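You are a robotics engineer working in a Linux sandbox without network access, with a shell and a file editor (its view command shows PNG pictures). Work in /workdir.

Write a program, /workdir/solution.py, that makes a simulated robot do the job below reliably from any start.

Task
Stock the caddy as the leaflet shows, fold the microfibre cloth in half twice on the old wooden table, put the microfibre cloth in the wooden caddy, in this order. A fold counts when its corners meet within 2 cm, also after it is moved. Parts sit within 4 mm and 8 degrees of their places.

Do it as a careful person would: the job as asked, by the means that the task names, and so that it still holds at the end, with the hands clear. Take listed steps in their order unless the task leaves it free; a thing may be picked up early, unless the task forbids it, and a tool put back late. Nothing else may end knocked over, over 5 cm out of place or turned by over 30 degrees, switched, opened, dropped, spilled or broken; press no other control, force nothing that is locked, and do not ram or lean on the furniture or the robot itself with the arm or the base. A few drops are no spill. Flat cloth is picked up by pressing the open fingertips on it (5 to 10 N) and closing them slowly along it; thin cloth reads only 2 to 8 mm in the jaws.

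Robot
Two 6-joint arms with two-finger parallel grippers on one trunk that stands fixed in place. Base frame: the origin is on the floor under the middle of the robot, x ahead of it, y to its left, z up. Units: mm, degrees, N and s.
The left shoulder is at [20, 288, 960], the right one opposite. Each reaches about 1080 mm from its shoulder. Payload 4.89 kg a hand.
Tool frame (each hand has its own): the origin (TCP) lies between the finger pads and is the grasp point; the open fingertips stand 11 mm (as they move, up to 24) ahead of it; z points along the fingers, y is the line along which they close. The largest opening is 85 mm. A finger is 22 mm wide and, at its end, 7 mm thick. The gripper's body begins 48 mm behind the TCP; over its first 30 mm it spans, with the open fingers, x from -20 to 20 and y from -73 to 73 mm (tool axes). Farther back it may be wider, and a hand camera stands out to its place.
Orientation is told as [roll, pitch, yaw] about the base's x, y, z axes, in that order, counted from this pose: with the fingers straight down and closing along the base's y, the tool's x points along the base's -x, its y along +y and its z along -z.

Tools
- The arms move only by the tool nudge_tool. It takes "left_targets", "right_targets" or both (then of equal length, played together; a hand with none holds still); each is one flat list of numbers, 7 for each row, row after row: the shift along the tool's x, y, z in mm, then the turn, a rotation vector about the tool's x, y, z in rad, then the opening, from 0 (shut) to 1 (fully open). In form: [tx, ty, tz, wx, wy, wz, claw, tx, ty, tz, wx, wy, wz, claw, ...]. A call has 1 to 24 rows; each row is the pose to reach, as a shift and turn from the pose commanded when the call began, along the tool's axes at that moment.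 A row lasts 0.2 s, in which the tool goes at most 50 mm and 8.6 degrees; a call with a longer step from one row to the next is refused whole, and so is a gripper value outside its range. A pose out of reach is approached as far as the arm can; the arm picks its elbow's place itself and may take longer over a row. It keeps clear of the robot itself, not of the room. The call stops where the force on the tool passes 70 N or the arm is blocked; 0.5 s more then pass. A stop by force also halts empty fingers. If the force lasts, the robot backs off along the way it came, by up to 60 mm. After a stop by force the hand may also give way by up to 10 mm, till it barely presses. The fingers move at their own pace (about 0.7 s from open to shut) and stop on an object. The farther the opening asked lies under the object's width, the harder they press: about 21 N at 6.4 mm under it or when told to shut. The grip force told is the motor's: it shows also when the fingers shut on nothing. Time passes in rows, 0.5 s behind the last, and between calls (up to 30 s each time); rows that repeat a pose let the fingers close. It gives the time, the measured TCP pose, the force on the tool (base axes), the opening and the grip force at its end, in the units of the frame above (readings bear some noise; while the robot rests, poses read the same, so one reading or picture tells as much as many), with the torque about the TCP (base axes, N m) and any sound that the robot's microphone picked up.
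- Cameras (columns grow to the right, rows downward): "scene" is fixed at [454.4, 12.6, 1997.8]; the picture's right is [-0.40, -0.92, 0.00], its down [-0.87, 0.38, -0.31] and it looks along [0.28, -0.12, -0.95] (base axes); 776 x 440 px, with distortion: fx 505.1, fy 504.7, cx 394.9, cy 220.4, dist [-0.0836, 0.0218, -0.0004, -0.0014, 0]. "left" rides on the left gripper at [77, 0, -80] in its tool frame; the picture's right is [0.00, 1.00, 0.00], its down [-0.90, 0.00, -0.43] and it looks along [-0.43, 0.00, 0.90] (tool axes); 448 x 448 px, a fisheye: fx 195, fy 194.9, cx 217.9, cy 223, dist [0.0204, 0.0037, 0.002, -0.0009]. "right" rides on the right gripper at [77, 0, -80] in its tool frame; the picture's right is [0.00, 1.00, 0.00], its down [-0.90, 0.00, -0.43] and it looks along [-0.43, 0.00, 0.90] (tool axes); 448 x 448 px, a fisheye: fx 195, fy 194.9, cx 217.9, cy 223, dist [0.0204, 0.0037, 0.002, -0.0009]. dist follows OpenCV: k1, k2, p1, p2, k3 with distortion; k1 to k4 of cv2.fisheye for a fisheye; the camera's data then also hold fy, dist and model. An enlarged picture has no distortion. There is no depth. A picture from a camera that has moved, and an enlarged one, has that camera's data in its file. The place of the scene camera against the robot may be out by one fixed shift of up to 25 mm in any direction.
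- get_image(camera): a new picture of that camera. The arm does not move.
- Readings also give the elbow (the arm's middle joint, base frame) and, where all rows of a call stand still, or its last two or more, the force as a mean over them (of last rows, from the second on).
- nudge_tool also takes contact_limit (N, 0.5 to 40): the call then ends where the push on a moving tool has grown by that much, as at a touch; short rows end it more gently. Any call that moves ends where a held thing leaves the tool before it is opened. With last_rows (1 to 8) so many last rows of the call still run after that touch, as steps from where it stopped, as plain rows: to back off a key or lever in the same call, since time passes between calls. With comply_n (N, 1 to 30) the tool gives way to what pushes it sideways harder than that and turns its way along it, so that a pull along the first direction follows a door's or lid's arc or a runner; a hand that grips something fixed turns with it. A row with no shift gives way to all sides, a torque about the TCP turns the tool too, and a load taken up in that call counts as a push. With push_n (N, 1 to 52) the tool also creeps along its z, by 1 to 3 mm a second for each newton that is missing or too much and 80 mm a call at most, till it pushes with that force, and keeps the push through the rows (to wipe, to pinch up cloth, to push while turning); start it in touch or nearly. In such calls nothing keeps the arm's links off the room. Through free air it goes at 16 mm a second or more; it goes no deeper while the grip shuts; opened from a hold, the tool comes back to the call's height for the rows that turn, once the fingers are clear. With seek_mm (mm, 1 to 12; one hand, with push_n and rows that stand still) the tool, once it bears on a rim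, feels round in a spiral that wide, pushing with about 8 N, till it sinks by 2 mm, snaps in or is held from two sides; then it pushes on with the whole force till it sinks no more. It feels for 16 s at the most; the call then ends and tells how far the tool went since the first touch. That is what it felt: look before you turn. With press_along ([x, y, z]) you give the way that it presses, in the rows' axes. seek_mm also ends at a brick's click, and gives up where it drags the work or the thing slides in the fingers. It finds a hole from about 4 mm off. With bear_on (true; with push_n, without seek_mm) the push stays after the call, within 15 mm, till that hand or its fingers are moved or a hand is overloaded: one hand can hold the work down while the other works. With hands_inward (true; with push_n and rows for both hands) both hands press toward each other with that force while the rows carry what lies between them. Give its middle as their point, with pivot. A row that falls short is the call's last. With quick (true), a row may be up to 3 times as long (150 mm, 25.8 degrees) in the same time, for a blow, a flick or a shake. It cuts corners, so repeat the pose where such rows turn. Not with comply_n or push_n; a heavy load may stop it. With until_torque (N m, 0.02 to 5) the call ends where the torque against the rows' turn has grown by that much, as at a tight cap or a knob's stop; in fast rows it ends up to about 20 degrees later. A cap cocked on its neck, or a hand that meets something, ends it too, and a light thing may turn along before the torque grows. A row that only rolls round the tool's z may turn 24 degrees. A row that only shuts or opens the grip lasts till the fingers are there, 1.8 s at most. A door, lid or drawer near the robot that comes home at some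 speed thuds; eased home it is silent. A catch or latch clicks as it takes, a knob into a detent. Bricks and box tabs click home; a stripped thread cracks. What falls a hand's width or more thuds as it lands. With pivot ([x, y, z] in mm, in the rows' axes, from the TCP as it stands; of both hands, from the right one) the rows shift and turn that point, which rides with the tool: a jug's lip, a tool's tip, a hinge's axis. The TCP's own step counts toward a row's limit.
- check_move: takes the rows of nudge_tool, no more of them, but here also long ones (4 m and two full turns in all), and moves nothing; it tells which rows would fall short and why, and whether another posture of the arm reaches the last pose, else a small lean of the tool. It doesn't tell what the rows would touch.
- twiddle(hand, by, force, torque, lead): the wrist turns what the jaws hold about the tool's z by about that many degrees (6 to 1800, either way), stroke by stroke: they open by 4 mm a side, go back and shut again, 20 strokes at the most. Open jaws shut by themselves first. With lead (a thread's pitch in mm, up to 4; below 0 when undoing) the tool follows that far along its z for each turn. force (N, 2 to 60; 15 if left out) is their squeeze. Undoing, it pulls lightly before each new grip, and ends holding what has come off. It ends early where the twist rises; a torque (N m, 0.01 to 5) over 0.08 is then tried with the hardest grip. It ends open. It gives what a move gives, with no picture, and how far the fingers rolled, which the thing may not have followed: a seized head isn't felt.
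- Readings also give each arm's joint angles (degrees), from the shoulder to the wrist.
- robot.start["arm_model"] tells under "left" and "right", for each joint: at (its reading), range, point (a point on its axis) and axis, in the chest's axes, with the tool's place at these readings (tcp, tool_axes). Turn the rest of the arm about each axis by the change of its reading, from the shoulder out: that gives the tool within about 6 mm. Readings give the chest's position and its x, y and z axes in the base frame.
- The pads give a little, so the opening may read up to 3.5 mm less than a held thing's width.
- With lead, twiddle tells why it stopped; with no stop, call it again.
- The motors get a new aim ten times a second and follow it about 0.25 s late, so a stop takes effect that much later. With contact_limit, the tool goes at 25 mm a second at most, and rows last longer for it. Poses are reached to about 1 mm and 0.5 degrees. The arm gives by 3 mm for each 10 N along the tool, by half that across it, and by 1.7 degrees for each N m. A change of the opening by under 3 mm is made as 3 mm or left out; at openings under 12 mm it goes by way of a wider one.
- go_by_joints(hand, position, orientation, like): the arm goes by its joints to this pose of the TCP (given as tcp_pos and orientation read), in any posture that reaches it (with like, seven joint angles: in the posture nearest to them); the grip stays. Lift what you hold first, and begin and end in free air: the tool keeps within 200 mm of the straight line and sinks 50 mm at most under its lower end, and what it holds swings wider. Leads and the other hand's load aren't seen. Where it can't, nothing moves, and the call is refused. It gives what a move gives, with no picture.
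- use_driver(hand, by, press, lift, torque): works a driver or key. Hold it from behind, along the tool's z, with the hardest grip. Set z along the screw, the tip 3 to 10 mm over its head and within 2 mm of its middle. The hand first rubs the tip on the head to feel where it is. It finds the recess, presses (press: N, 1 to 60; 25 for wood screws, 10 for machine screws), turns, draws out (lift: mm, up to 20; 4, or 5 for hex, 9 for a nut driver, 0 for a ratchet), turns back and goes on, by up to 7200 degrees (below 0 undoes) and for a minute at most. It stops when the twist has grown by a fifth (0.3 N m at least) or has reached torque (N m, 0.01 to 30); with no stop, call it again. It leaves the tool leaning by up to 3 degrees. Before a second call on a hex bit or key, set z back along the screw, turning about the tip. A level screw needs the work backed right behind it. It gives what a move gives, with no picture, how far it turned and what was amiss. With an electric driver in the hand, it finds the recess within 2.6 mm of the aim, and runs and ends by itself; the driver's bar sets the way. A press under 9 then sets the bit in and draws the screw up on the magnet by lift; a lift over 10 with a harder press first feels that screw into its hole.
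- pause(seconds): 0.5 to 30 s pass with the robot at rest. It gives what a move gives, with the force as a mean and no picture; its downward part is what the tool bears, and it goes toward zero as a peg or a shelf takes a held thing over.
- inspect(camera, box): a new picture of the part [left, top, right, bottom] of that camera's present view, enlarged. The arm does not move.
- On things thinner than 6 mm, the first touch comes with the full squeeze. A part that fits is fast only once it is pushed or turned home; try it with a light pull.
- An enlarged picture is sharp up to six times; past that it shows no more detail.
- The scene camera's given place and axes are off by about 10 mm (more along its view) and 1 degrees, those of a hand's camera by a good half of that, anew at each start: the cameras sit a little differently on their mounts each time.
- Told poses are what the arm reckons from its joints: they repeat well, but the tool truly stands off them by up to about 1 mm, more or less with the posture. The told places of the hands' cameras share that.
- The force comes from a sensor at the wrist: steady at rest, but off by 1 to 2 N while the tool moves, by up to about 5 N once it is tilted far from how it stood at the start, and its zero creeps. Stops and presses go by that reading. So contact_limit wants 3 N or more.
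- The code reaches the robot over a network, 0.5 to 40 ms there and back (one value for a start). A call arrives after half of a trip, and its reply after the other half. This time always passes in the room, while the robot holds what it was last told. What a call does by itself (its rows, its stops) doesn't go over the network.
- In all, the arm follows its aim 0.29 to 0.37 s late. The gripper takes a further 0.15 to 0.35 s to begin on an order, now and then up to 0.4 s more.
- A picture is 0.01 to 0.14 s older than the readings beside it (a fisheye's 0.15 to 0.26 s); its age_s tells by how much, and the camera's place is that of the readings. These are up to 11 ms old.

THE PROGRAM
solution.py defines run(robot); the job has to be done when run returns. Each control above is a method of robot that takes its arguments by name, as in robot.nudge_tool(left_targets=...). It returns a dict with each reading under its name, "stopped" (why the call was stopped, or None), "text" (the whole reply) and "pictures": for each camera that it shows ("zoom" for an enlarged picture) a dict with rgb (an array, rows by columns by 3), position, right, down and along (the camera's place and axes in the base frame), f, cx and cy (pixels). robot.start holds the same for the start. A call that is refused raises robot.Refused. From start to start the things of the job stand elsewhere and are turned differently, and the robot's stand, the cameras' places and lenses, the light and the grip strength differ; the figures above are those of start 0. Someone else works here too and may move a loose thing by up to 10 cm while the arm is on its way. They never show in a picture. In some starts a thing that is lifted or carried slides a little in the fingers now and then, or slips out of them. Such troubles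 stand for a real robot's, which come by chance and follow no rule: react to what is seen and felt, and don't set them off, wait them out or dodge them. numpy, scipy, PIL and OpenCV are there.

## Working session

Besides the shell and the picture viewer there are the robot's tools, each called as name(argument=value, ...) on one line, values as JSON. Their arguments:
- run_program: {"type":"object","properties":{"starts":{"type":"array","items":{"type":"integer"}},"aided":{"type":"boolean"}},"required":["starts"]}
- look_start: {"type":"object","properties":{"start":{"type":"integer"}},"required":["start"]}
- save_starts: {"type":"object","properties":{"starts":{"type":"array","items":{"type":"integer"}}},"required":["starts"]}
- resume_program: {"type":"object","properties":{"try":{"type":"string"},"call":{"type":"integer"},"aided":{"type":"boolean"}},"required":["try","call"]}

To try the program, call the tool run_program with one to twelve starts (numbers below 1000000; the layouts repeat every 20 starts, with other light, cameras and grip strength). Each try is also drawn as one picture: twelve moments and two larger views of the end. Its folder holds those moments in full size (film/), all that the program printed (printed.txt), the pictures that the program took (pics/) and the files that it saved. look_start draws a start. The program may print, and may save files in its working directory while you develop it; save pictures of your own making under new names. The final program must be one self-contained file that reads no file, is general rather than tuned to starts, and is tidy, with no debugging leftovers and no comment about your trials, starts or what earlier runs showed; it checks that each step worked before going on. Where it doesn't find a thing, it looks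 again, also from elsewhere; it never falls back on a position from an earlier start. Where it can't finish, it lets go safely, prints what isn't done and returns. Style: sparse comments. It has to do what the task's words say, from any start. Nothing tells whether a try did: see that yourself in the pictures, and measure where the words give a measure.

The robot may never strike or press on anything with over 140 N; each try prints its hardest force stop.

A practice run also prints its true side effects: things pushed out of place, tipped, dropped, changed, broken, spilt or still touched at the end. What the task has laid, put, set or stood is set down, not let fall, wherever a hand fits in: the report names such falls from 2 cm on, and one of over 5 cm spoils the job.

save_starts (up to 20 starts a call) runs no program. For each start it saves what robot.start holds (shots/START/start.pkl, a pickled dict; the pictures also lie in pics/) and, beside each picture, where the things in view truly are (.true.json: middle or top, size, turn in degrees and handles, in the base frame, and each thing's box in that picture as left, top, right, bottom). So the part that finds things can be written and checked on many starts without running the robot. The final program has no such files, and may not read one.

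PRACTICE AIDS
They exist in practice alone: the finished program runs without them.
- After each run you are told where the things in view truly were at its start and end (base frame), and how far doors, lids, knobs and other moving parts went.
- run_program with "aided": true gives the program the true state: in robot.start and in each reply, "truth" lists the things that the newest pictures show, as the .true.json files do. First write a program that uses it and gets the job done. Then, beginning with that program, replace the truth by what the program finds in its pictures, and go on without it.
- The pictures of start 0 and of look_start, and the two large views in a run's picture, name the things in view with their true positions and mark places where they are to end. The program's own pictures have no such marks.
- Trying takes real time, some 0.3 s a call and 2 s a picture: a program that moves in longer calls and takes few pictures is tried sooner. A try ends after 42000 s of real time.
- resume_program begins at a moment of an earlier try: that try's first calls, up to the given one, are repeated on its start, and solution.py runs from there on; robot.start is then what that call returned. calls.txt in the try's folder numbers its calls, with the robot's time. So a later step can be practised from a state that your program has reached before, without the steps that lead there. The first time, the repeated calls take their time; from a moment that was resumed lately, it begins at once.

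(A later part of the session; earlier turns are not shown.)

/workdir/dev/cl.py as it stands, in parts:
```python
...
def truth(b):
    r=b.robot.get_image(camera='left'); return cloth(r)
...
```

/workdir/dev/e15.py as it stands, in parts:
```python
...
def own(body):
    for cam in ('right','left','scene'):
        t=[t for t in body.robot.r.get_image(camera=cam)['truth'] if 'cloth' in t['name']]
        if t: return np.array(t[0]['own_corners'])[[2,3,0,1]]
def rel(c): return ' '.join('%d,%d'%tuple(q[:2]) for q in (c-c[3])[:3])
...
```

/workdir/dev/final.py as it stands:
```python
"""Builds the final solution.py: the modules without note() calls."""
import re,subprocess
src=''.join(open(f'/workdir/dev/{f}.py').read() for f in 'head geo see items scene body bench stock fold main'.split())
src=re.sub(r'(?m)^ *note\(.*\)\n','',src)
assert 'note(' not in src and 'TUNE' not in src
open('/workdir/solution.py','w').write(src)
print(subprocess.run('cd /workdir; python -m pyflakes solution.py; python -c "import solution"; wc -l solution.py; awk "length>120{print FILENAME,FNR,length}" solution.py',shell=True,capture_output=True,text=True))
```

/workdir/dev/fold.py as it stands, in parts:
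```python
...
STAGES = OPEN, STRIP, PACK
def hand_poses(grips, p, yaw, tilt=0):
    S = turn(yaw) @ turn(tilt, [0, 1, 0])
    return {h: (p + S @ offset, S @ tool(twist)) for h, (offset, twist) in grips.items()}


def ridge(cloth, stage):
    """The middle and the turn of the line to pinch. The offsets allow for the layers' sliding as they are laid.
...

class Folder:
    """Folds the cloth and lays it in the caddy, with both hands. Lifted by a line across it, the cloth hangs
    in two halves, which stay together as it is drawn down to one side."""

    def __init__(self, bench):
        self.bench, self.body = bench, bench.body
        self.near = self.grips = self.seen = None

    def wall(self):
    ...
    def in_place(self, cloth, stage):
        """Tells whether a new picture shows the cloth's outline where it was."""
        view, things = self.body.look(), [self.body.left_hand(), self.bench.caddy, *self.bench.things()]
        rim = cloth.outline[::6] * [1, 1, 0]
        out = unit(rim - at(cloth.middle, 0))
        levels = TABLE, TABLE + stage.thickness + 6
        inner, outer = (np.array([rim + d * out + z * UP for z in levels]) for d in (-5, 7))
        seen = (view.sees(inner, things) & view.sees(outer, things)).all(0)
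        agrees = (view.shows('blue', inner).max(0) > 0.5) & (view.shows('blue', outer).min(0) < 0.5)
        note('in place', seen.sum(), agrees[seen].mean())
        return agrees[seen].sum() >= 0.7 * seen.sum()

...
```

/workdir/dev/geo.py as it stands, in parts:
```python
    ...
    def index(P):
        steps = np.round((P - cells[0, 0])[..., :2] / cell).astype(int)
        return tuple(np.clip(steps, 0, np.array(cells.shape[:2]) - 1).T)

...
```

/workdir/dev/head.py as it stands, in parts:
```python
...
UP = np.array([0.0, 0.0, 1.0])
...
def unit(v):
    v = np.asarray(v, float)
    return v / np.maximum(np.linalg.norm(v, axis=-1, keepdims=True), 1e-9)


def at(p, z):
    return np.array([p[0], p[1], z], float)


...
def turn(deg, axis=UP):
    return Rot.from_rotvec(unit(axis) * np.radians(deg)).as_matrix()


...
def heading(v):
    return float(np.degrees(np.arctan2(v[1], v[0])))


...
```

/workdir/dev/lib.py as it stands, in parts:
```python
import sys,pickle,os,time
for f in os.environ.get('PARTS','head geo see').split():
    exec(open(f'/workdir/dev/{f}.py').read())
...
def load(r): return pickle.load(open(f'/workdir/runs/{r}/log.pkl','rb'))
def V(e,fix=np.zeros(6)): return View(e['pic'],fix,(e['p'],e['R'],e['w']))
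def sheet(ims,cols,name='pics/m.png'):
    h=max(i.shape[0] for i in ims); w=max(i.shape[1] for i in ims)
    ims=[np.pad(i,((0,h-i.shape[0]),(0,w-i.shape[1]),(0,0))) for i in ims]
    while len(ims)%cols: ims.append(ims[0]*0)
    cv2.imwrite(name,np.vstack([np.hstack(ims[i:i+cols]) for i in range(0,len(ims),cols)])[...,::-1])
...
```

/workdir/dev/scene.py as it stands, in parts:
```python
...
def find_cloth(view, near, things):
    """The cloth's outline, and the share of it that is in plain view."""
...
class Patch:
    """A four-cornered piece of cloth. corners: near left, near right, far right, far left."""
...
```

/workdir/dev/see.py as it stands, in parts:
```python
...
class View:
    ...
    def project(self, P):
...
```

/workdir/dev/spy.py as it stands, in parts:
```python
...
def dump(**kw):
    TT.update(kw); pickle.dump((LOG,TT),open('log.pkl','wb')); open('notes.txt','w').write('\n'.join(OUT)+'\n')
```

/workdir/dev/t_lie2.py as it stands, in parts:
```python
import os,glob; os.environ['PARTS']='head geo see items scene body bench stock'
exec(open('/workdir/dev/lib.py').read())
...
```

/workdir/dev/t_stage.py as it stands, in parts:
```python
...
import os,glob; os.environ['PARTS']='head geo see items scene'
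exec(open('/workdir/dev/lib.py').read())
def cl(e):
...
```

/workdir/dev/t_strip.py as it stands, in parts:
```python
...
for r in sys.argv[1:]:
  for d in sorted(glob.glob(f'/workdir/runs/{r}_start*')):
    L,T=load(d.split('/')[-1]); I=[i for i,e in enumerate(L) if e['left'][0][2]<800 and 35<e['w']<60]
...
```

```bash
cd /workdir; grep -h TRIAL runs/027_start*/notes.txt | cut -c17-150 | sort; python dev/t_stage.py 027
```

```text
A 0 0 [16, 12] [783, 782] drawn [16 16 16 19] hang [17 15 17] | -1,-1 -5,4 -9,3 > -2,-4 -4,1 -11,4 D [-1 -3]
A 0 1 [15, 14] [782, 781] drawn [17 16 17 18] hang [11 12 14] | 4,-8 -4,6 -9,3 > 4,-13 -2,-1 -8,3 D [ 0 -5]
A 0 10 [10, 11] [783, 782] drawn [17 17 18 21] hang [15 12 16] | -2,2 -4,3 -10,0 > 0,-6 -2,-3 -12,1 D [ 2 -8]
A 0 11 [14, 12] [782, 782] drawn [16 17 17 20] hang [18 13 16] | 3,0 -1,5 -8,4 > -10,6 -3,7 -12,5 D [-13   6]
A 0 2 [16, 12] [782, 782] drawn [16 16 17 20] hang [ 9 13 16] | 6,-3 -1,10 -8,6 > 1,1 -2,13 -9,7 D [-5  4]
A 0 3 [13, 13] [782, 782] drawn [16 17 17 19] hang [ 9 13 15] | 6,-5 -4,4 -8,1 > 4,-7 -4,2 -10,1 D [-2 -2]
A 0 4 [15, 14] [782, 781] drawn [12 13 15 17] hang [17 16 17] | 4,-7 -5,3 -9,0 > 0,-12 -3,-4 -8,0 D [-4 -5]
A 0 5 [16, 13] [782, 781] drawn [14 14 16 19] hang [14 15 16] | 5,-7 -3,3 -8,2 > 2,-8 -3,0 -9,3 D [-3 -1]
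A 0 6 [14, 12] [783, 783] drawn [16 16 17 19] hang [11 12 20] | 6,-1 -1,8 -9,5 > 3,-1 0,7 -12,7 D [-3  0]
A 0 7 [11, 11] [784, 783] drawn [17 17 18 20] hang [15 12 20] | 5,0 1,1 -9,-1 > 1,-2 0,-2 -14,1 D [-4 -2]
A 0 8 [12, 12] [782, 782] drawn [16 16 17 20] hang [12 14 16] | 4,-4 -4,6 -9,3 > 1,-5 -4,4 -10,4 D [-3 -1]
A 0 9 [16, 16] [784, 782] drawn [14 14 16 18] hang [23 19 19] | -2,0 -6,2 -10,-3 > -5,-3 -6,-2 -11,-1 D [-3 -3]
A 3 1 [17, 14] [782, 782] drawn [12 14 14 16] hang [25 20 22] | -4,-17 -6,-5 -12,2 > -8,-13 -6,-3 -12,5 D [-4  4]
A 4 7 [13, 12] [782, 783] drawn [14 14 16 20] hang [42 17 31] | -12,4 -4,1 -18,5 > -27,18 -6,5 -21,10 D [-15  14]
A 4 8 [16, 8] [783, 786] drawn [-1 -1  5  9] hang [69 43 24] | -12,-2 -14,3 -16,2 > -53,50 -33,28 -18,10 D [-41  52]
B 1 1 [18, 14] [782, 781] drawn [35 35 36 39] hang [17 13 16] | 4,-13 -2,-1 -8,3 > -2,-13 -3,-3 -9,3 D [-6  0]
B 1 11 [13, 12] [782, 782] drawn [34 34 36 41] hang [32 17 22] | -10,6 -3,7 -12,5 > -16,9 -6,8 -15,7 D [-6  3]
B 1 2 [17, 11] [782, 782] drawn [27 28 35 37] hang [38 16 16] | 1,1 -2,13 -9,7 > -25,21 -6,17 -8,9 D [-26  20]
B 1 4 [16, 15] [783, 782] drawn [34 34 35 38] hang [20 16 17] | 0,-12 -3,-4 -8,0 > -5,-11 -5,-4 -11,1 D [-5  1]
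B 1 7 [11, 12] [783, 783] drawn [35 36 38 40] hang [15 10 20] | 1,-2 0,-2 -14,1 > 0,-3 -1,-3 -14,3 D [-1 -1]
B 2 7 [11, 13] [783, 783] drawn [34 34 35 38] hang [13 10 20] | 0,-3 -1,-3 -14,3 > 1,-5 0,-3 -14,4 D [ 1 -2]
B 2 8 [14, 14] [782, 782] drawn [32 33 34 36] hang [21 21 21] | -6,-1 -9,7 -13,6 > -11,1 -13,7 -15,5 D [-5  2]
B 3 3 [14, 14] [782, 782] drawn [35 35 36 38] hang [14 11 17] | 2,-7 -1,0 -10,3 > 2,-7 0,-1 -11,3 D [0 0]
B 3 5 [19, 15] [782, 783] drawn [ 5  4  2 39] hang [61 27 25] | 62,5 45,12 28,19 > -44,28 -16,10 -17,13 D [-106   23]
B 4 1 [17, 14] [783, 782] drawn [35 34 35 38] hang [27 19 20] | -8,-13 -6,-3 -12,5 > -10,-9 -8,-1 -13,7 D [-2  4]
B 4 10 [16, 13] [783, 782] drawn [30 32 34 38] hang [66 25 26] | -39,13 -10,-1 -20,4 > -45,28 -11,5 -16,7 D [-6 15]
C 1 0 [16, 12] [782, 780] drawn [12 12 13 15] hang [20 15 18] | -2,-4 -4,1 -11,4 > -1,-8 -3,-4 -11,3 D [ 1 -4]
C 1 9 [15, 17] [780, 779] drawn [ 8  8  9 15] hang [23 19 21] | -5,-3 -6,-2 -11,-1 > -6,-2 -7,-2 -12,0 D [-1  1]
C 2 10 [13, 11] [781, 781] drawn [11 11 14 17] hang [37 12 21] | -13,0 2,-7 -13,3 > -28,12 -4,-2 -15,6 D [-15  12]
C 2 3 [14, 14] [779, 780] drawn [13 13 14 16] hang [14 13 16] | 3,-7 -3,1 -10,3 > 2,-7 -1,0 -10,3 D [-1  0]
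C 2 4 [14, 14] [782, 782] drawn [ 8  8 10 16] hang [27 20 22] | -5,-11 -5,-4 -11,1 > -11,-10 -8,-4 -12,4 D [-6  1]
C 3 2 [14, 11] [779, 779] drawn [ 7  7  8 15] hang [52 22 23] | -28,18 -7,14 -11,10 > -36,30 -11,19 -14,14 D [-8 12]
C 4 11 [14, 12] [780, 780] drawn [ 9  9 11 18] hang [67 24 32] | -37,22 -10,12 -21,13 > -52,41 -12,15 -24,17 D [-15  19]
D 1 3 [14, 14] [779, 780] drawn [32 31 33 35] hang [10 14 16] | 4,-7 -4,2 -10,1 > 3,-7 -3,1 -10,3 D [-1  0]
D 1 5 [18, 18] [779, 778] drawn [25 25 28 34] hang [20 20 19] | 2,-8 -3,0 -9,3 > -8,-10 -9,-1 -12,4 D [-10  -2]
D 2 0 [15, 14] [783, 780] drawn [22 24 27 32] hang [26 18 20] | -1,-8 -3,-4 -11,3 > -11,-4 -8,-2 -13,5 D [-10   4]
D 3 11 [12, 11] [781, 779] drawn [29 29 34 38] hang [53 23 29] | -22,13 -10,10 -22,11 > -37,22 -10,12 -21,13 D [-15   9]
D 3 4 [14, 14] [782, 780] drawn [29 29 29 35] hang [29 19 22] | -11,-10 -8,-4 -12,4 > -10,-12 -6,-7 -12,4 D [ 1 -2]
D 4 5 [17, 14] [779, 779] drawn [28 30 30 36] hang [62 22 23] | -44,28 -16,10 -17,13 > -55,33 -15,9 -17,11 D [-11   5]
E 1 10 [9, 12] [778, 779] drawn [ 9 10 14 17] hang [30  9 19] | 0,-6 -2,-3 -12,1 > -13,0 2,-7 -13,3 D [-13   6]
E 2 2 [16, 10] [778, 778] drawn [11 12 12 18] hang [47 19 20] | -25,21 -6,17 -8,9 > -28,18 -7,14 -11,10 D [-3 -3]
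E 4 4 [12, 11] [779, 779] drawn [ 3  4  8 14] hang [54 24 24] | -10,-12 -6,-7 -12,4 > -33,-6 -7,-11 -14,4 D [-23   6]
F 1 8 [15, 15] [781, 781] drawn [20 20 22 23] hang [12 14 15] | 1,-5 -4,4 -10,4 > -6,-1 -9,7 -13,6 D [-7  4]
F 2 1 [18, 16] [781, 781] drawn [22 22 23 25] hang [15 13 17] | -2,-13 -3,-3 -9,3 > -4,-17 -6,-5 -12,2 D [-2 -4]
F 2 11 [17, 14] [781, 781] drawn [20 21 22 25] hang [28 13 21] | -16,9 -6,8 -15,7 > -22,13 -10,10 -22,11 D [-6  4]
F 2 5 [18, 18] [781, 781] drawn [19 19 20 22] hang [23 20 20] | -8,-10 -9,-1 -12,4 > 62,5 45,12 28,19 D [70 15]
F 3 10 [16, 14] [782, 782] drawn [22 23 23 26] hang [47 15 25] | -28,12 -4,-2 -15,6 > -39,13 -10,-1 -20,4 D [-11   1]
F 3 7 [16, 13] [781, 782] drawn [20 21 23 25] hang [20  9 20] | 1,-5 0,-3 -14,4 > -12,4 -4,1 -18,5 D [-13   9]
F 3 8 [16, 15] [781, 782] drawn [20 21 22 24] hang [21 21 20] | -11,1 -13,7 -15,5 > -12,-2 -14,3 -16,2 D [-1 -3]
F 4 2 [16, 14] [781, 781] drawn [19 20 21 25] hang [57 27 26] | -36,30 -11,19 -14,14 > -45,31 -19,20 -20,16 D [-9  1]
F 4 3 [15, 14] [782, 781] drawn [19 19 21 23] hang [15 14 19] | 2,-7 0,-1 -11,3 > -2,-8 -2,-2 -13,3 D [-4 -1]
300 d 4.2 r  0.3 -> far(L1-L2) -35,-322 near(L4-L3) -34,-321 | d  0.9 r -119.3 lat -5 || 14 320,-42 23 320,-40 34  30,285 || 14  -7,  0 23   4, -4 34  -9,  6
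301 d 2.8 r  0.6 -> far(L1-L2)  38,-321 near(L4-L3)  38,-321 | d  2.1 r -119.4 lat -4 || 14 322, 33 23 322, 28 34 -34,287 || 14 -10, -9 23   5, -8 34 -13,  7
302 d 3.7 r  0.5 -> far(L1-L2)  31,-322 near(L4-L3)  31,-322 | d -0.2 r -119.8 lat -5 || 14 321, 24 23 323, 23 34 -29,283 || 14 -45, 31 23   1,  4 34 -20, 16
303 d 5.3 r  0.4 -> far(L1-L2)  57,-318 near(L4-L3)  58,-318 | d -0.6 r -119.1 lat -6 || 14 319, 52 23 319, 52 34 -53,285 || 14  -2, -8 23  11, -5 34 -13,  3
304 d 4.7 r  0.8 -> far(L1-L2)  81,-314 near(L4-L3)  81,-313 | d  2.0 r -119.2 lat -6 || 14 313, 76 23 316, 69 34 -73,281 || 14 -33, -6 23   7,-15 34 -14,  4
305 d 4.5 r  0.7 -> far(L1-L2)   9,-323 near(L4-L3)   9,-323 | d  1.2 r -119.0 lat -6 || 14 323,  4 23 323, -2 34  -9,290 || 14 -55, 33 23   2, -2 34 -17, 11
306 d 4.4 r  0.4 -> far(L1-L2) -29,-323 near(L4-L3) -27,-322 | d -1.9 r -119.4 lat -5 || 14 321,-33 23 322,-34 34  23,284 || 14   5, -3 23  13, -3 34  -9,  9
307 d 6.7 r -0.1 -> far(L1-L2)  35,-322 near(L4-L3)  35,-321 | d -1.2 r -119.5 lat -7 || 14 322, 28 23 322, 28 34 -32,287 || 14 -27, 18 23  15, -5 34 -21, 10
308 d 3.6 r  0.4 -> far(L1-L2) -33,-322 near(L4-L3) -32,-322 | d  2.3 r -119.1 lat -4 || 14 320,-39 23 320,-39 34  28,282 || 14 -53, 50 23 -15, 18 34 -18, 10
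309 d 5.4 r  0.3 -> far(L1-L2) -45,-321 near(L4-L3) -45,-321 | d  1.8 r -119.3 lat -6 || 14 319,-50 23 319,-52 34  39,287 || 14  40,  1 23  11,-26 34 -12, -1
310 d 5.9 r  0.3 -> far(L1-L2)  49,-319 near(L4-L3)  51,-320 | d -0.7 r -119.5 lat -6 || 14 320, 43 23 321, 44 34 -46,285 || 14 -45, 28 23   5, -2 34 -16,  7
311 d 5.6 r  0.4 -> far(L1-L2)   5,-323 near(L4-L3)   5,-324 | d  0.2 r -119.1 lat -7 || 14 323, -2 23 323,  0 34  -5,288 || 14 -52, 41 23  12, -2 34 -24, 17
```

```bash
cd /workdir && cat > /tmp/v.py <<'EOF'
import os,sys; os.environ['PARTS']='head geo see'
exec(open('/workdir/dev/lib.py').read())
ims=[]
for s,j in ((303,0),(306,0),(307,0),(311,0),(302,1),(310,1)):
    L,T=load(f'027_start{s}')
    E=[e for e in L if e['tag'].split()[:1] in (['pre'],['post'],['hang'])][3*j:3*j+3]
    for e in E:
        im=(255*(e['pic']['rgb']/255.)**0.6).astype('u1'); im=cv2.resize(im,(330,330),interpolation=cv2.INTER_AREA)
        cv2.putText(im,f"{s} {e['tag']}",(5,20),0,0.6,(255,0,0),2); ims.append(im)
ims=[ims[3*r+c] for rr in range(3) for r in (rr,rr+3) for c in range(3)]
sheet(ims,6)
EOF
python /tmp/v.py
```

```text
(no output)
```

View /workdir/pics/m.png

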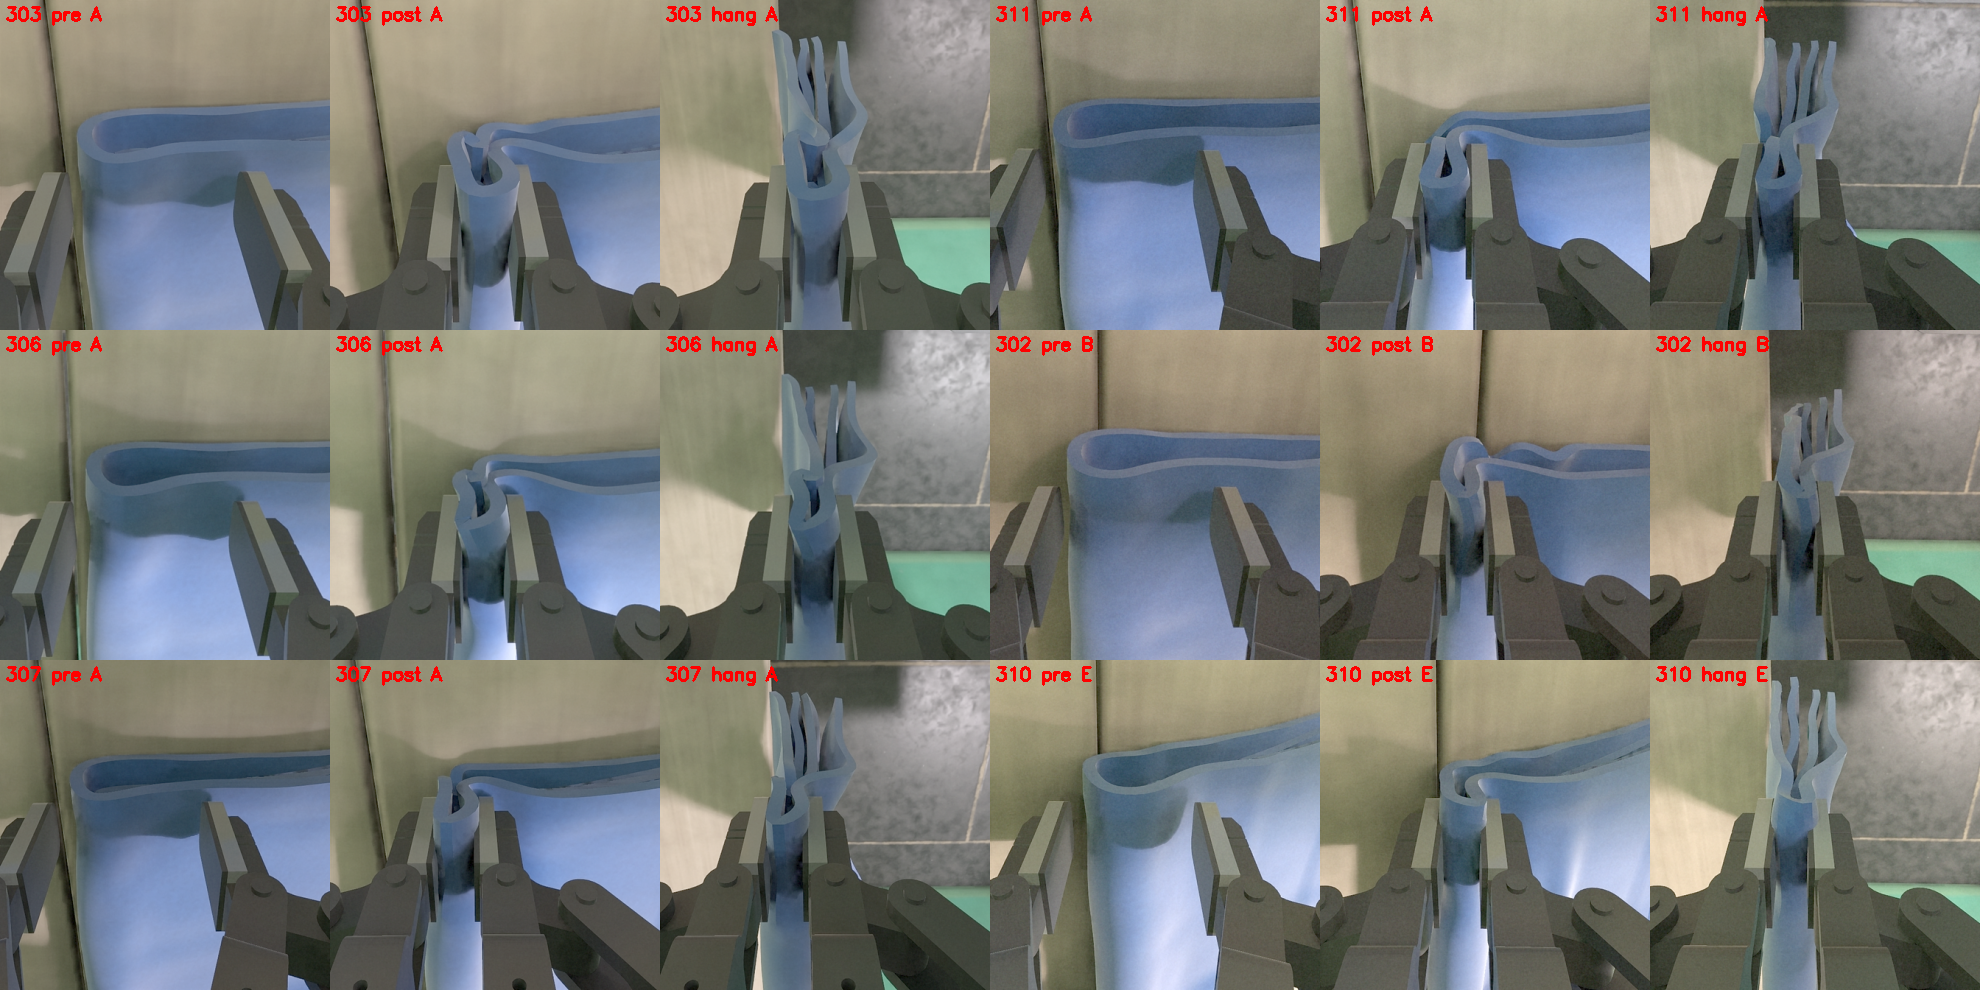

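```bash
cd /workdir && cat > dev/t_stage.py <<'EOF'
"""True corners at each stage (fold 1, fold 2), with the pinch offsets; regression."""
import os,glob; os.environ['PARTS']='head geo see items scene'
exec(open('/workdir/dev/lib.py').read())
def cl(e):
    t=[t for t in e['truth'] or [] if 'cloth' in t['name']]
    return np.array(t[0]['own_corners']) if t else None
f=lambda v:'%3d,%3d'%tuple(v[:2])
X=[]
for r in sys.argv[1:]:
  for d in sorted(glob.glob(f'/workdir/runs/{r}_start*')):
    try: L,T=load(d.split('/')[-1])
    except Exception: continue
    I=[i for i,e in enumerate(L) if e['tag'].startswith('in place') and cl(e) is not None]
    if len(I)<2: continue
    out=[d.split('/')[-1].replace('_start','/')]
    e=L[I[0]]; c=cl(e); nl,nr,fr,fl=c; u=unit(at(fr+fl-nr-nl,0)); v=np.cross(UP,u); M=c.mean(0)
    a,b=(e['left'][0]-M)@v,(e['p']-M)@v; d1,r1=-(a+b)/2,np.degrees((a-b)/250)
    out+=['d %.1f r %4.1f'%(d1,r1)]
    e=L[I[1]]; c=cl(e); out+=['-> far',f(c[2]-c[3]),'near',f(c[1]-c[0])]; far,near=c[2]-c[3],c[1]-c[0]
    M=(c[1]+c[2])/2; u=unit(at(c[2]-c[1],0)); v=np.cross(UP,u)
    a,b=(e['left'][0]-M)@u,(e['p']-M)@u; d2,r2=-(a+b)/2,np.degrees((b-a)/120); lat=(e['p']-M)@v
    out+=['| top: d %4.1f r %4.1f lat %.0f'%(d2,r2,lat)]
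    e=next(e for e in L[I[1]+1:] if e['p'][2]>950); c=cl(e); out+=['|| 14',f(c[2]-c[1]),'24',f(c[3]-c[1]),'34',f(c[0]-c[1])]
    print(*out); X.append([d1,r1,d2,r2,lat,*far[:2],*near[:2],*(c[2]-c[1])[:2],*(c[3]-c[1])[:2],*(c[0]-c[1])[:2]])
X=np.array(X); print(len(X),'mean',X.mean(0)); print('std',X.std(0))
for name,k,cols in (('farx',5,[0,1]),('fary',6,[0,1]),('nearx',7,[0,1]),('neary',8,[0,1]),('14x',9,[2,3]),('14y',10,[2,3]),('14x',9,[0,1,2,3,4]),('14y',10,[0,1,2,3,4]),('24x',11,[0,1,2,3]),('24y',12,[0,1,2,3]),('34x',13,[0,1,2,3]),('34y',14,[0,1,2,3])):
    A=np.c_[np.ones(len(X)),X[:,cols]]; w=np.linalg.lstsq(A,X[:,k],rcond=None)[0]; print(name,w,'res %.1f'%(X[:,k]-A@w).std())
EOF
python dev/t_stage.py 021 022 023 027 | tail -36
```

```text
023/206 d 4.5 r  0.4 -> far   4, -4 near   5,  1 | top: d  6.9 r -0.3 lat 18 || 14   5, -3 24  -2,  8 34  -8,  6
023/207 d 3.8 r  0.1 -> far   7, -1 near   8, -2 | top: d  8.4 r -0.2 lat 19 || 14   2,  0 24  -3,  8 34  -9,  5
023/208 d 4.2 r  0.4 -> far   5, -3 near   6,  0 | top: d  7.3 r -0.1 lat 19 || 14   6, -3 24  -2,  7 34  -9,  4
023/209 d 5.7 r  0.2 -> far   9,  3 near   9,  1 | top: d  8.0 r  0.1 lat 17 || 14   4, -2 24  -1,  4 34  -9,  2
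023/210 d 6.1 r  0.4 -> far   7,  3 near   7,  5 | top: d  9.3 r  0.8 lat 14 || 14  -4, 10 24  -7, 10 34 -10, -2
023/211 d 6.9 r  0.1 -> far   8,  7 near   9,  5 | top: d  9.3 r  0.7 lat 14 || 14  -2,  6 24  -4,  3 34  -9, -3
023/213 d 5.0 r  0.3 -> far   6, -1 near   7,  1 | top: d  8.5 r  0.1 lat 17 || 14   4, -3 24  -3,  5 34  -9,  2
023/214 d 5.4 r  0.4 -> far   8,  0 near   9, -1 | top: d  7.9 r -0.5 lat 18 || 14   2, -1 24  -3,  5 34  -9,  4
023/216 d 4.6 r  0.6 -> far   2, -5 near   3,  3 | top: d  5.1 r  0.5 lat 18 || 14   8, -2 24  -1,  8 34  -6,  0
023/219 d 5.2 r  0.6 -> far   4, -1 near   5,  7 | top: d  5.9 r  1.2 lat 13 || 14   7, -6 24  -2,  3 34  -8, -2
027/300 d 4.2 r  0.3 -> far   8,  0 near   8,  0 | top: d  9.4 r -0.3 lat 18 || 14  -1, -1 24  -5,  4 34  -9,  3
027/301 d 2.8 r  0.6 -> far   2, -8 near   3,  1 | top: d  7.3 r  0.7 lat 19 || 14   4, -8 24  -4,  6 34  -9,  3
027/302 d 3.7 r  0.5 -> far   5, -6 near   6,  0 | top: d  7.3 r  0.7 lat 17 || 14   6, -3 24  -1, 10 34  -8,  6
027/303 d 5.3 r  0.4 -> far   5, -1 near   6,  5 | top: d  7.1 r  0.4 lat 14 || 14   6, -5 24  -4,  4 34  -8,  1
027/304 d 4.7 r  0.8 -> far   3, -4 near   4,  4 | top: d  9.1 r  0.6 lat 14 || 14   4, -7 24  -5,  3 34  -9,  0
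027/305 d 4.5 r  0.7 -> far   3, -4 near   5,  3 | top: d  7.9 r  0.9 lat 16 || 14   5, -7 24  -3,  3 34  -8,  2
027/306 d 4.4 r  0.4 -> far   6, -3 near   7, -2 | top: d  5.9 r -0.1 lat 18 || 14   6, -1 24  -1,  8 34  -9,  5
027/307 d 6.7 r -0.1 -> far   9,  9 near  10,  3 | top: d  6.2 r -0.1 lat 12 || 14   5,  0 24   1,  1 34  -9, -1
027/308 d 3.6 r  0.4 -> far   6, -4 near   6,  1 | top: d  7.6 r  0.1 lat 18 || 14   4, -4 24  -4,  6 34  -9,  3
027/309 d 5.4 r  0.3 -> far   7,  4 near   7,  4 | top: d  9.4 r  0.3 lat 14 || 14  -2,  0 24  -6,  2 34 -10, -3
027/310 d 5.9 r  0.3 -> far   9,  4 near   9,  0 | top: d  9.1 r -0.4 lat 16 || 14  -2,  2 24  -4,  3 34 -10,  0
027/311 d 5.6 r  0.4 -> far   9,  1 near  10, -2 | top: d  8.0 r -0.3 lat 16 || 14   3,  0 24  -1,  5 34  -8,  4
44 mean [ 5.3   0.37  7.39  0.02 15.9   6.55  1.05  7.18  2.32  3.27 -0.91 -3.09  4.86 -9.11  0.82]
std [1.28 0.2  1.71 0.56 2.26 2.19 5.05 1.93 2.64 4.08 4.2  2.41 4.92 1.92 2.95]
farx [ 4.63  0.76 -5.65] res 1.4
fary [-12.01   3.07  -8.68] res 1.8
nearx [ 5.62  0.64 -4.96] res 1.3
neary [-7.22  1.49  4.39] res 1.8
14x [18.11 -2.01  1.75] res 1.9
14y [-3.33  0.34 -3.52] res 3.6
14x [11.91  0.19  2.08 -1.89  1.79  0.22] res 1.8
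14y [ 3.78 -0.2  -7.51  0.11 -2.8  -0.1 ] res 3.4
24x [ 5.91  0.17 -3.06 -1.19  1.03] res 1.4
24y [23.11 -2.43  0.54 -0.74 -2.61] res 2.8
34x [-1.94 -0.33 -0.56 -0.71  1.09] res 1.2
34y [ 8.98 -1.74 -0.74  0.19 -1.74] res 1.6
```

```bash
cd /workdir && cat > /tmp/v.py <<'EOF'
import os,sys; os.environ['PARTS']='head geo see'
exec(open('/workdir/dev/lib.py').read())
ims=[]
for s in (303,311):
    L,T=load(f'027_start{s}')
    for tag in ('whole0','whole1','corner10','corner11','corner12','corner13'):
        e=[e for e in L if e['tag']==tag][0]
        im=(255*(e['pic']['rgb']/255.)**0.7).astype('u1').copy()
        v=V(e,T['fix']); t=[t for t in e['truth'] if 'cloth' in t['name']]
        if t:
            for u in v.project(np.array(t[0]['own_corners'])): cv2.circle(im,tuple(np.round(u).astype(int).tolist()),2,(255,0,0),-1)
        cv2.putText(im,f"{s} {tag} f{e['pic']['f']:.0f}",(5,20),0,0.6,(255,0,0),2); ims.append(im)
sheet([ims[i] for i in (0,1,3,4,6,7,9,10)],4)
EOF
python /tmp/v.py
```

```text
(no output)
```

View /workdir/pics/m.png

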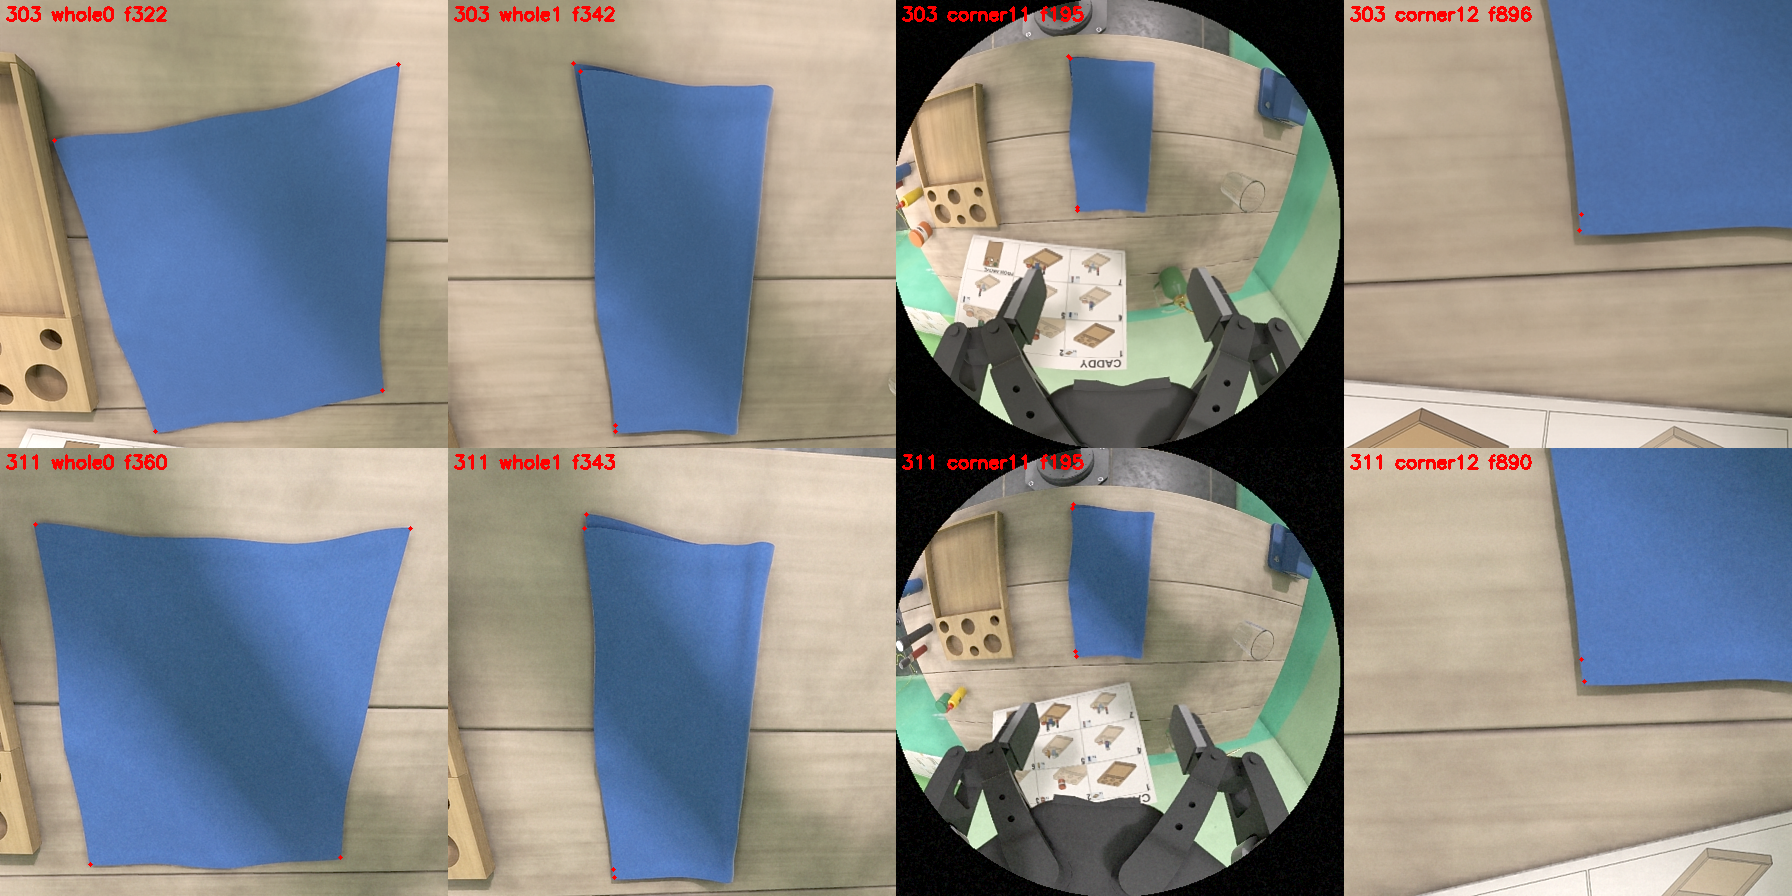

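```bash
cd /workdir && cat > dev/t_pose.py <<'EOF'
"""Cloth pose estimators against the truth."""
import os,glob; os.environ['PARTS']='head geo see items scene'
exec(open('/workdir/dev/lib.py').read())
def cl(e):
    t=[t for t in e['truth'] or [] if 'cloth' in t['name']]
    return np.array(t[0]['own_corners']) if t else None
D=[]
for r in sys.argv[1:]:
  for d in sorted(glob.glob(f'/workdir/runs/{r}_start*')):
    try: L,T=load(d.split('/')[-1])
    except Exception: continue
    I=[i for i,e in enumerate(L) if e['tag'].startswith('in place')]
    if len(I)<2: continue
    for st in (0,1):
        for kind_,E in (('fish',[e for e in L[:I[st]] if e['tag'].startswith('caddy')][-1:]),('zoom',[e for e in L[:I[st]] if e['tag']==f'whole{st}'][-1:])):
            for e in E:
                c=cl(e); v=V(e,T['fix']); mid=c.mean(0)+[0,70*st,0]
                o,plain=find_cloth(v,mid,[])
                D.append((d.split('/')[-1],st,kind_,c,o,v.eye,plain))
pickle.dump(D,open('/workdir/dev/poses.pkl','wb'))
EOF
python dev/t_pose.py 021 022 023 027 && cat > dev/t_pose2.py <<'EOF'
import os,glob; os.environ['PARTS']='head geo see items scene'
exec(open('/workdir/dev/lib.py').read())
D=pickle.load(open('/workdir/dev/poses.pkl','rb'))
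def mom(o):
    m=cv2.moments(o[:,:2].astype('f4')); c=np.array([m['m10'],m['m01'],0])/m['m00']
    z=(o[:,0]-c[0])+1j*(o[:,1]-c[1]); dz=np.roll(z,-1)-z; zm=z+dz/2; da=np.abs((zm.conj()*dz).imag)
    return c,np.degrees(np.angle(-(zm**4*da).sum()))/4,np.degrees(np.angle((zm**2*da).sum()))/2
for st in (0,1):
  for k,only in (('fish',''),('fish','027'),('zoom','027')):
    R=[]
    for n,s,kk,c,o,eye,plain in D:
        if s!=st or kk!=k or not n.startswith(only): continue
        P=Patch(o); cen,y4,y2=mom(o)
        if st==0:
            nl,nr,fr,fl=c; yaw=heading(fr+fl-nr-nl); M=c.mean(0); F=turn(yaw)
            R.append([*((P.middle-M)@F)[:2],*((cen-M)@F)[:2],P.yaw-yaw,y4-yaw,np.sqrt(P.area),plain])
        else:
            yaw=heading(c[2]-c[1]); M=(c[1]+c[2])/2; F=turn(yaw); nl,nr,fr,fl=P.corners
            R.append([*((P.middle-M)@F)[:2],*((cen-M)@F)[:2],((fr-M)@F)[0],((fl+nl)/2-M)@F[:,0],P.yaw-yaw,heading(fl-nl)-yaw,heading(fr-nr)-yaw,heading(fl-fr)-90-yaw,y4-yaw,y2-yaw])
    R=np.array(R); print(st,k,only,len(R),'\n  mean',R.mean(0),'\n  std ',R.std(0))
EOF
python dev/t_pose2.py
```

```text
0 fish  44 
  mean [ -0.42  -0.83   4.48  -4.21  -0.16  -0.14 316.7    1.  ] 
  std  [1.01 1.04 1.07 1.02 0.12 0.12 1.01 0.  ]
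0 fish 027 12 
  mean [ -0.48  -0.24   4.41  -3.62  -0.14  -0.13 316.81   1.  ] 
  std  [1.22 0.97 1.33 0.98 0.09 0.08 0.79 0.  ]
0 zoom 027 12 
  mean [ -0.31  -0.12   4.75  -3.45  -0.06  -0.1  317.77   1.  ] 
  std  [1.31 0.86 1.34 0.93 0.11 0.06 0.79 0.  ]
1 fish  44 
  mean [  2.29  78.19   3.08  77.19 159.9    6.38  -0.    -0.23   0.22  -3.29 -40.5    0.76] 
  std  [1.22 2.26 1.13 2.18 1.89 1.11 0.38 0.42 0.42 0.5  0.68 0.42]
1 fish 027 12 
  mean [  2.22  79.33   2.9   78.2  159.77   6.17  -0.01  -0.19   0.17  -3.27 -40.54   0.77] 
  std  [1.08 1.8  0.99 2.   1.66 1.33 0.33 0.42 0.34 0.35 0.56 0.36]
1 zoom 027 12 
  mean [  2.21  79.63   2.96  78.43 161.11   6.52   0.02  -0.16   0.21  -3.24 -40.15   0.89] 
  std  [1.09 1.93 1.02 1.92 1.5  1.36 0.35 0.4  0.4  0.36 0.59 0.37]
```

```bash
cd /workdir && cat > dev/t_pose3.py <<'EOF'
import os,glob; os.environ['PARTS']='head geo see items scene'
exec(open('/workdir/dev/lib.py').read())
src=open('/workdir/dev/fold.py').read(); exec(src[:src.index('class Folder')])
D=pickle.load(open('/workdir/dev/poses.pkl','rb'))
def cl(e):
    t=[t for t in e['truth'] or [] if 'cloth' in t['name']]
    return np.array(t[0]['own_corners']) if t else None
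out={}
for n,st,k,c,o,eye,plain in D:
    if k!='fish': continue
    L,T=load(n); I=[i for i,e in enumerate(L) if e['tag'].startswith('in place')]; e=L[I[st]]
    after=cl(next(e for e in L[I[st]+1:] if e['p'][2]>950 and cl(e) is not None))
    P=Patch(o); p,yaw=ridge(P,STAGES[st]); H=hand_poses(STAGES[st].grips,p,yaw)
    force=[l for l in open(f'/workdir/runs/{n}/notes.txt') if ' pinch ' in l][st]
    out[n,st]=dict(o=o,c=c,left=np.array(e['left'][0]),right=e['p'],after=after,pinch=force,lo=e['left'][1],R=e['R'])
    if n.startswith('027'): print(n,st,e['left'][0]-H['left'][0],e['p']-H['right'][0])
pickle.dump(out,open('/workdir/dev/poses2.pkl','wb'))
EOF
python dev/t_pose3.py | sort -k2,2 -s
```

```text
027_start300 0 [ 0.03 -0.05 -0.7 ] [ 0.25  0.13 -0.3 ]
027_start301 0 [-0.22  0.27 -0.3 ] [-0.26 -0.26 -0.5 ]
027_start302 0 [0.19 0.66 0.3 ] [-0.75  0.28 -0.3 ]
027_start303 0 [-0.32 -0.21 -0.3 ] [ 0.16 -0.13  0.  ]
027_start304 0 [-0.09  0.8   0.7 ] [ 0.49 -0.29  0.2 ]
027_start305 0 [-0.61  0.81  0.1 ] [ 0.16 -0.87  0.3 ]
027_start306 0 [0.7  0.13 0.2 ] [ 0.52 -0.34 -0.4 ]
027_start307 0 [ 0.26 -0.2  -0.1 ] [-0.19  0.92  0.2 ]
027_start308 0 [-0.33  0.57 -0.2 ] [0.32 0.48 0.1 ]
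027_start309 0 [-0.55  0.18  0.  ] [-0.44 -0.29 -0.1 ]
027_start310 0 [ 0.92 -1.36  0.1 ] [ 0.47 -0.49  0.5 ]
027_start311 0 [-0.6   0.17 -0.3 ] [ 0.   -0.32  0.1 ]
027_start300 1 [-0.29 -0.1   0.2 ] [-0.38  0.77  0.7 ]
027_start301 1 [ 0.06 -0.47 -0.1 ] [ 0.19 -0.07 -0.3 ]
027_start302 1 [-0.04 -0.02  0.6 ] [ 0.08 -0.23  0.2 ]
027_start303 1 [-0.12  0.3   0.5 ] [-0.61 -0.9   0.5 ]
027_start304 1 [-0.11 -0.08  0.2 ] [-0.1  -1.18  0.  ]
027_start305 1 [-0.36  0.27  0.1 ] [ 0.47 -0.03  0.1 ]
027_start306 1 [-0.1   0.79 -0.3 ] [ 0.14 -0.32  0.4 ]
027_start307 1 [-0.34  0.04 -0.4 ] [ 0.33 -0.26 -0.4 ]
027_start308 1 [-0.19 -0.27  0.5 ] [-0.01 -0.37 -0.1 ]
027_start309 1 [-0.24  0.05  0.2 ] [ 0.26 -0.75 -0.1 ]
027_start310 1 [-0.69 -0.37 -0.3 ] [-0.61 -0.08  0.3 ]
027_start311 1 [ 0.18 -0.25 -0.1 ] [ 0.35 -0.27 -0.5 ]
```

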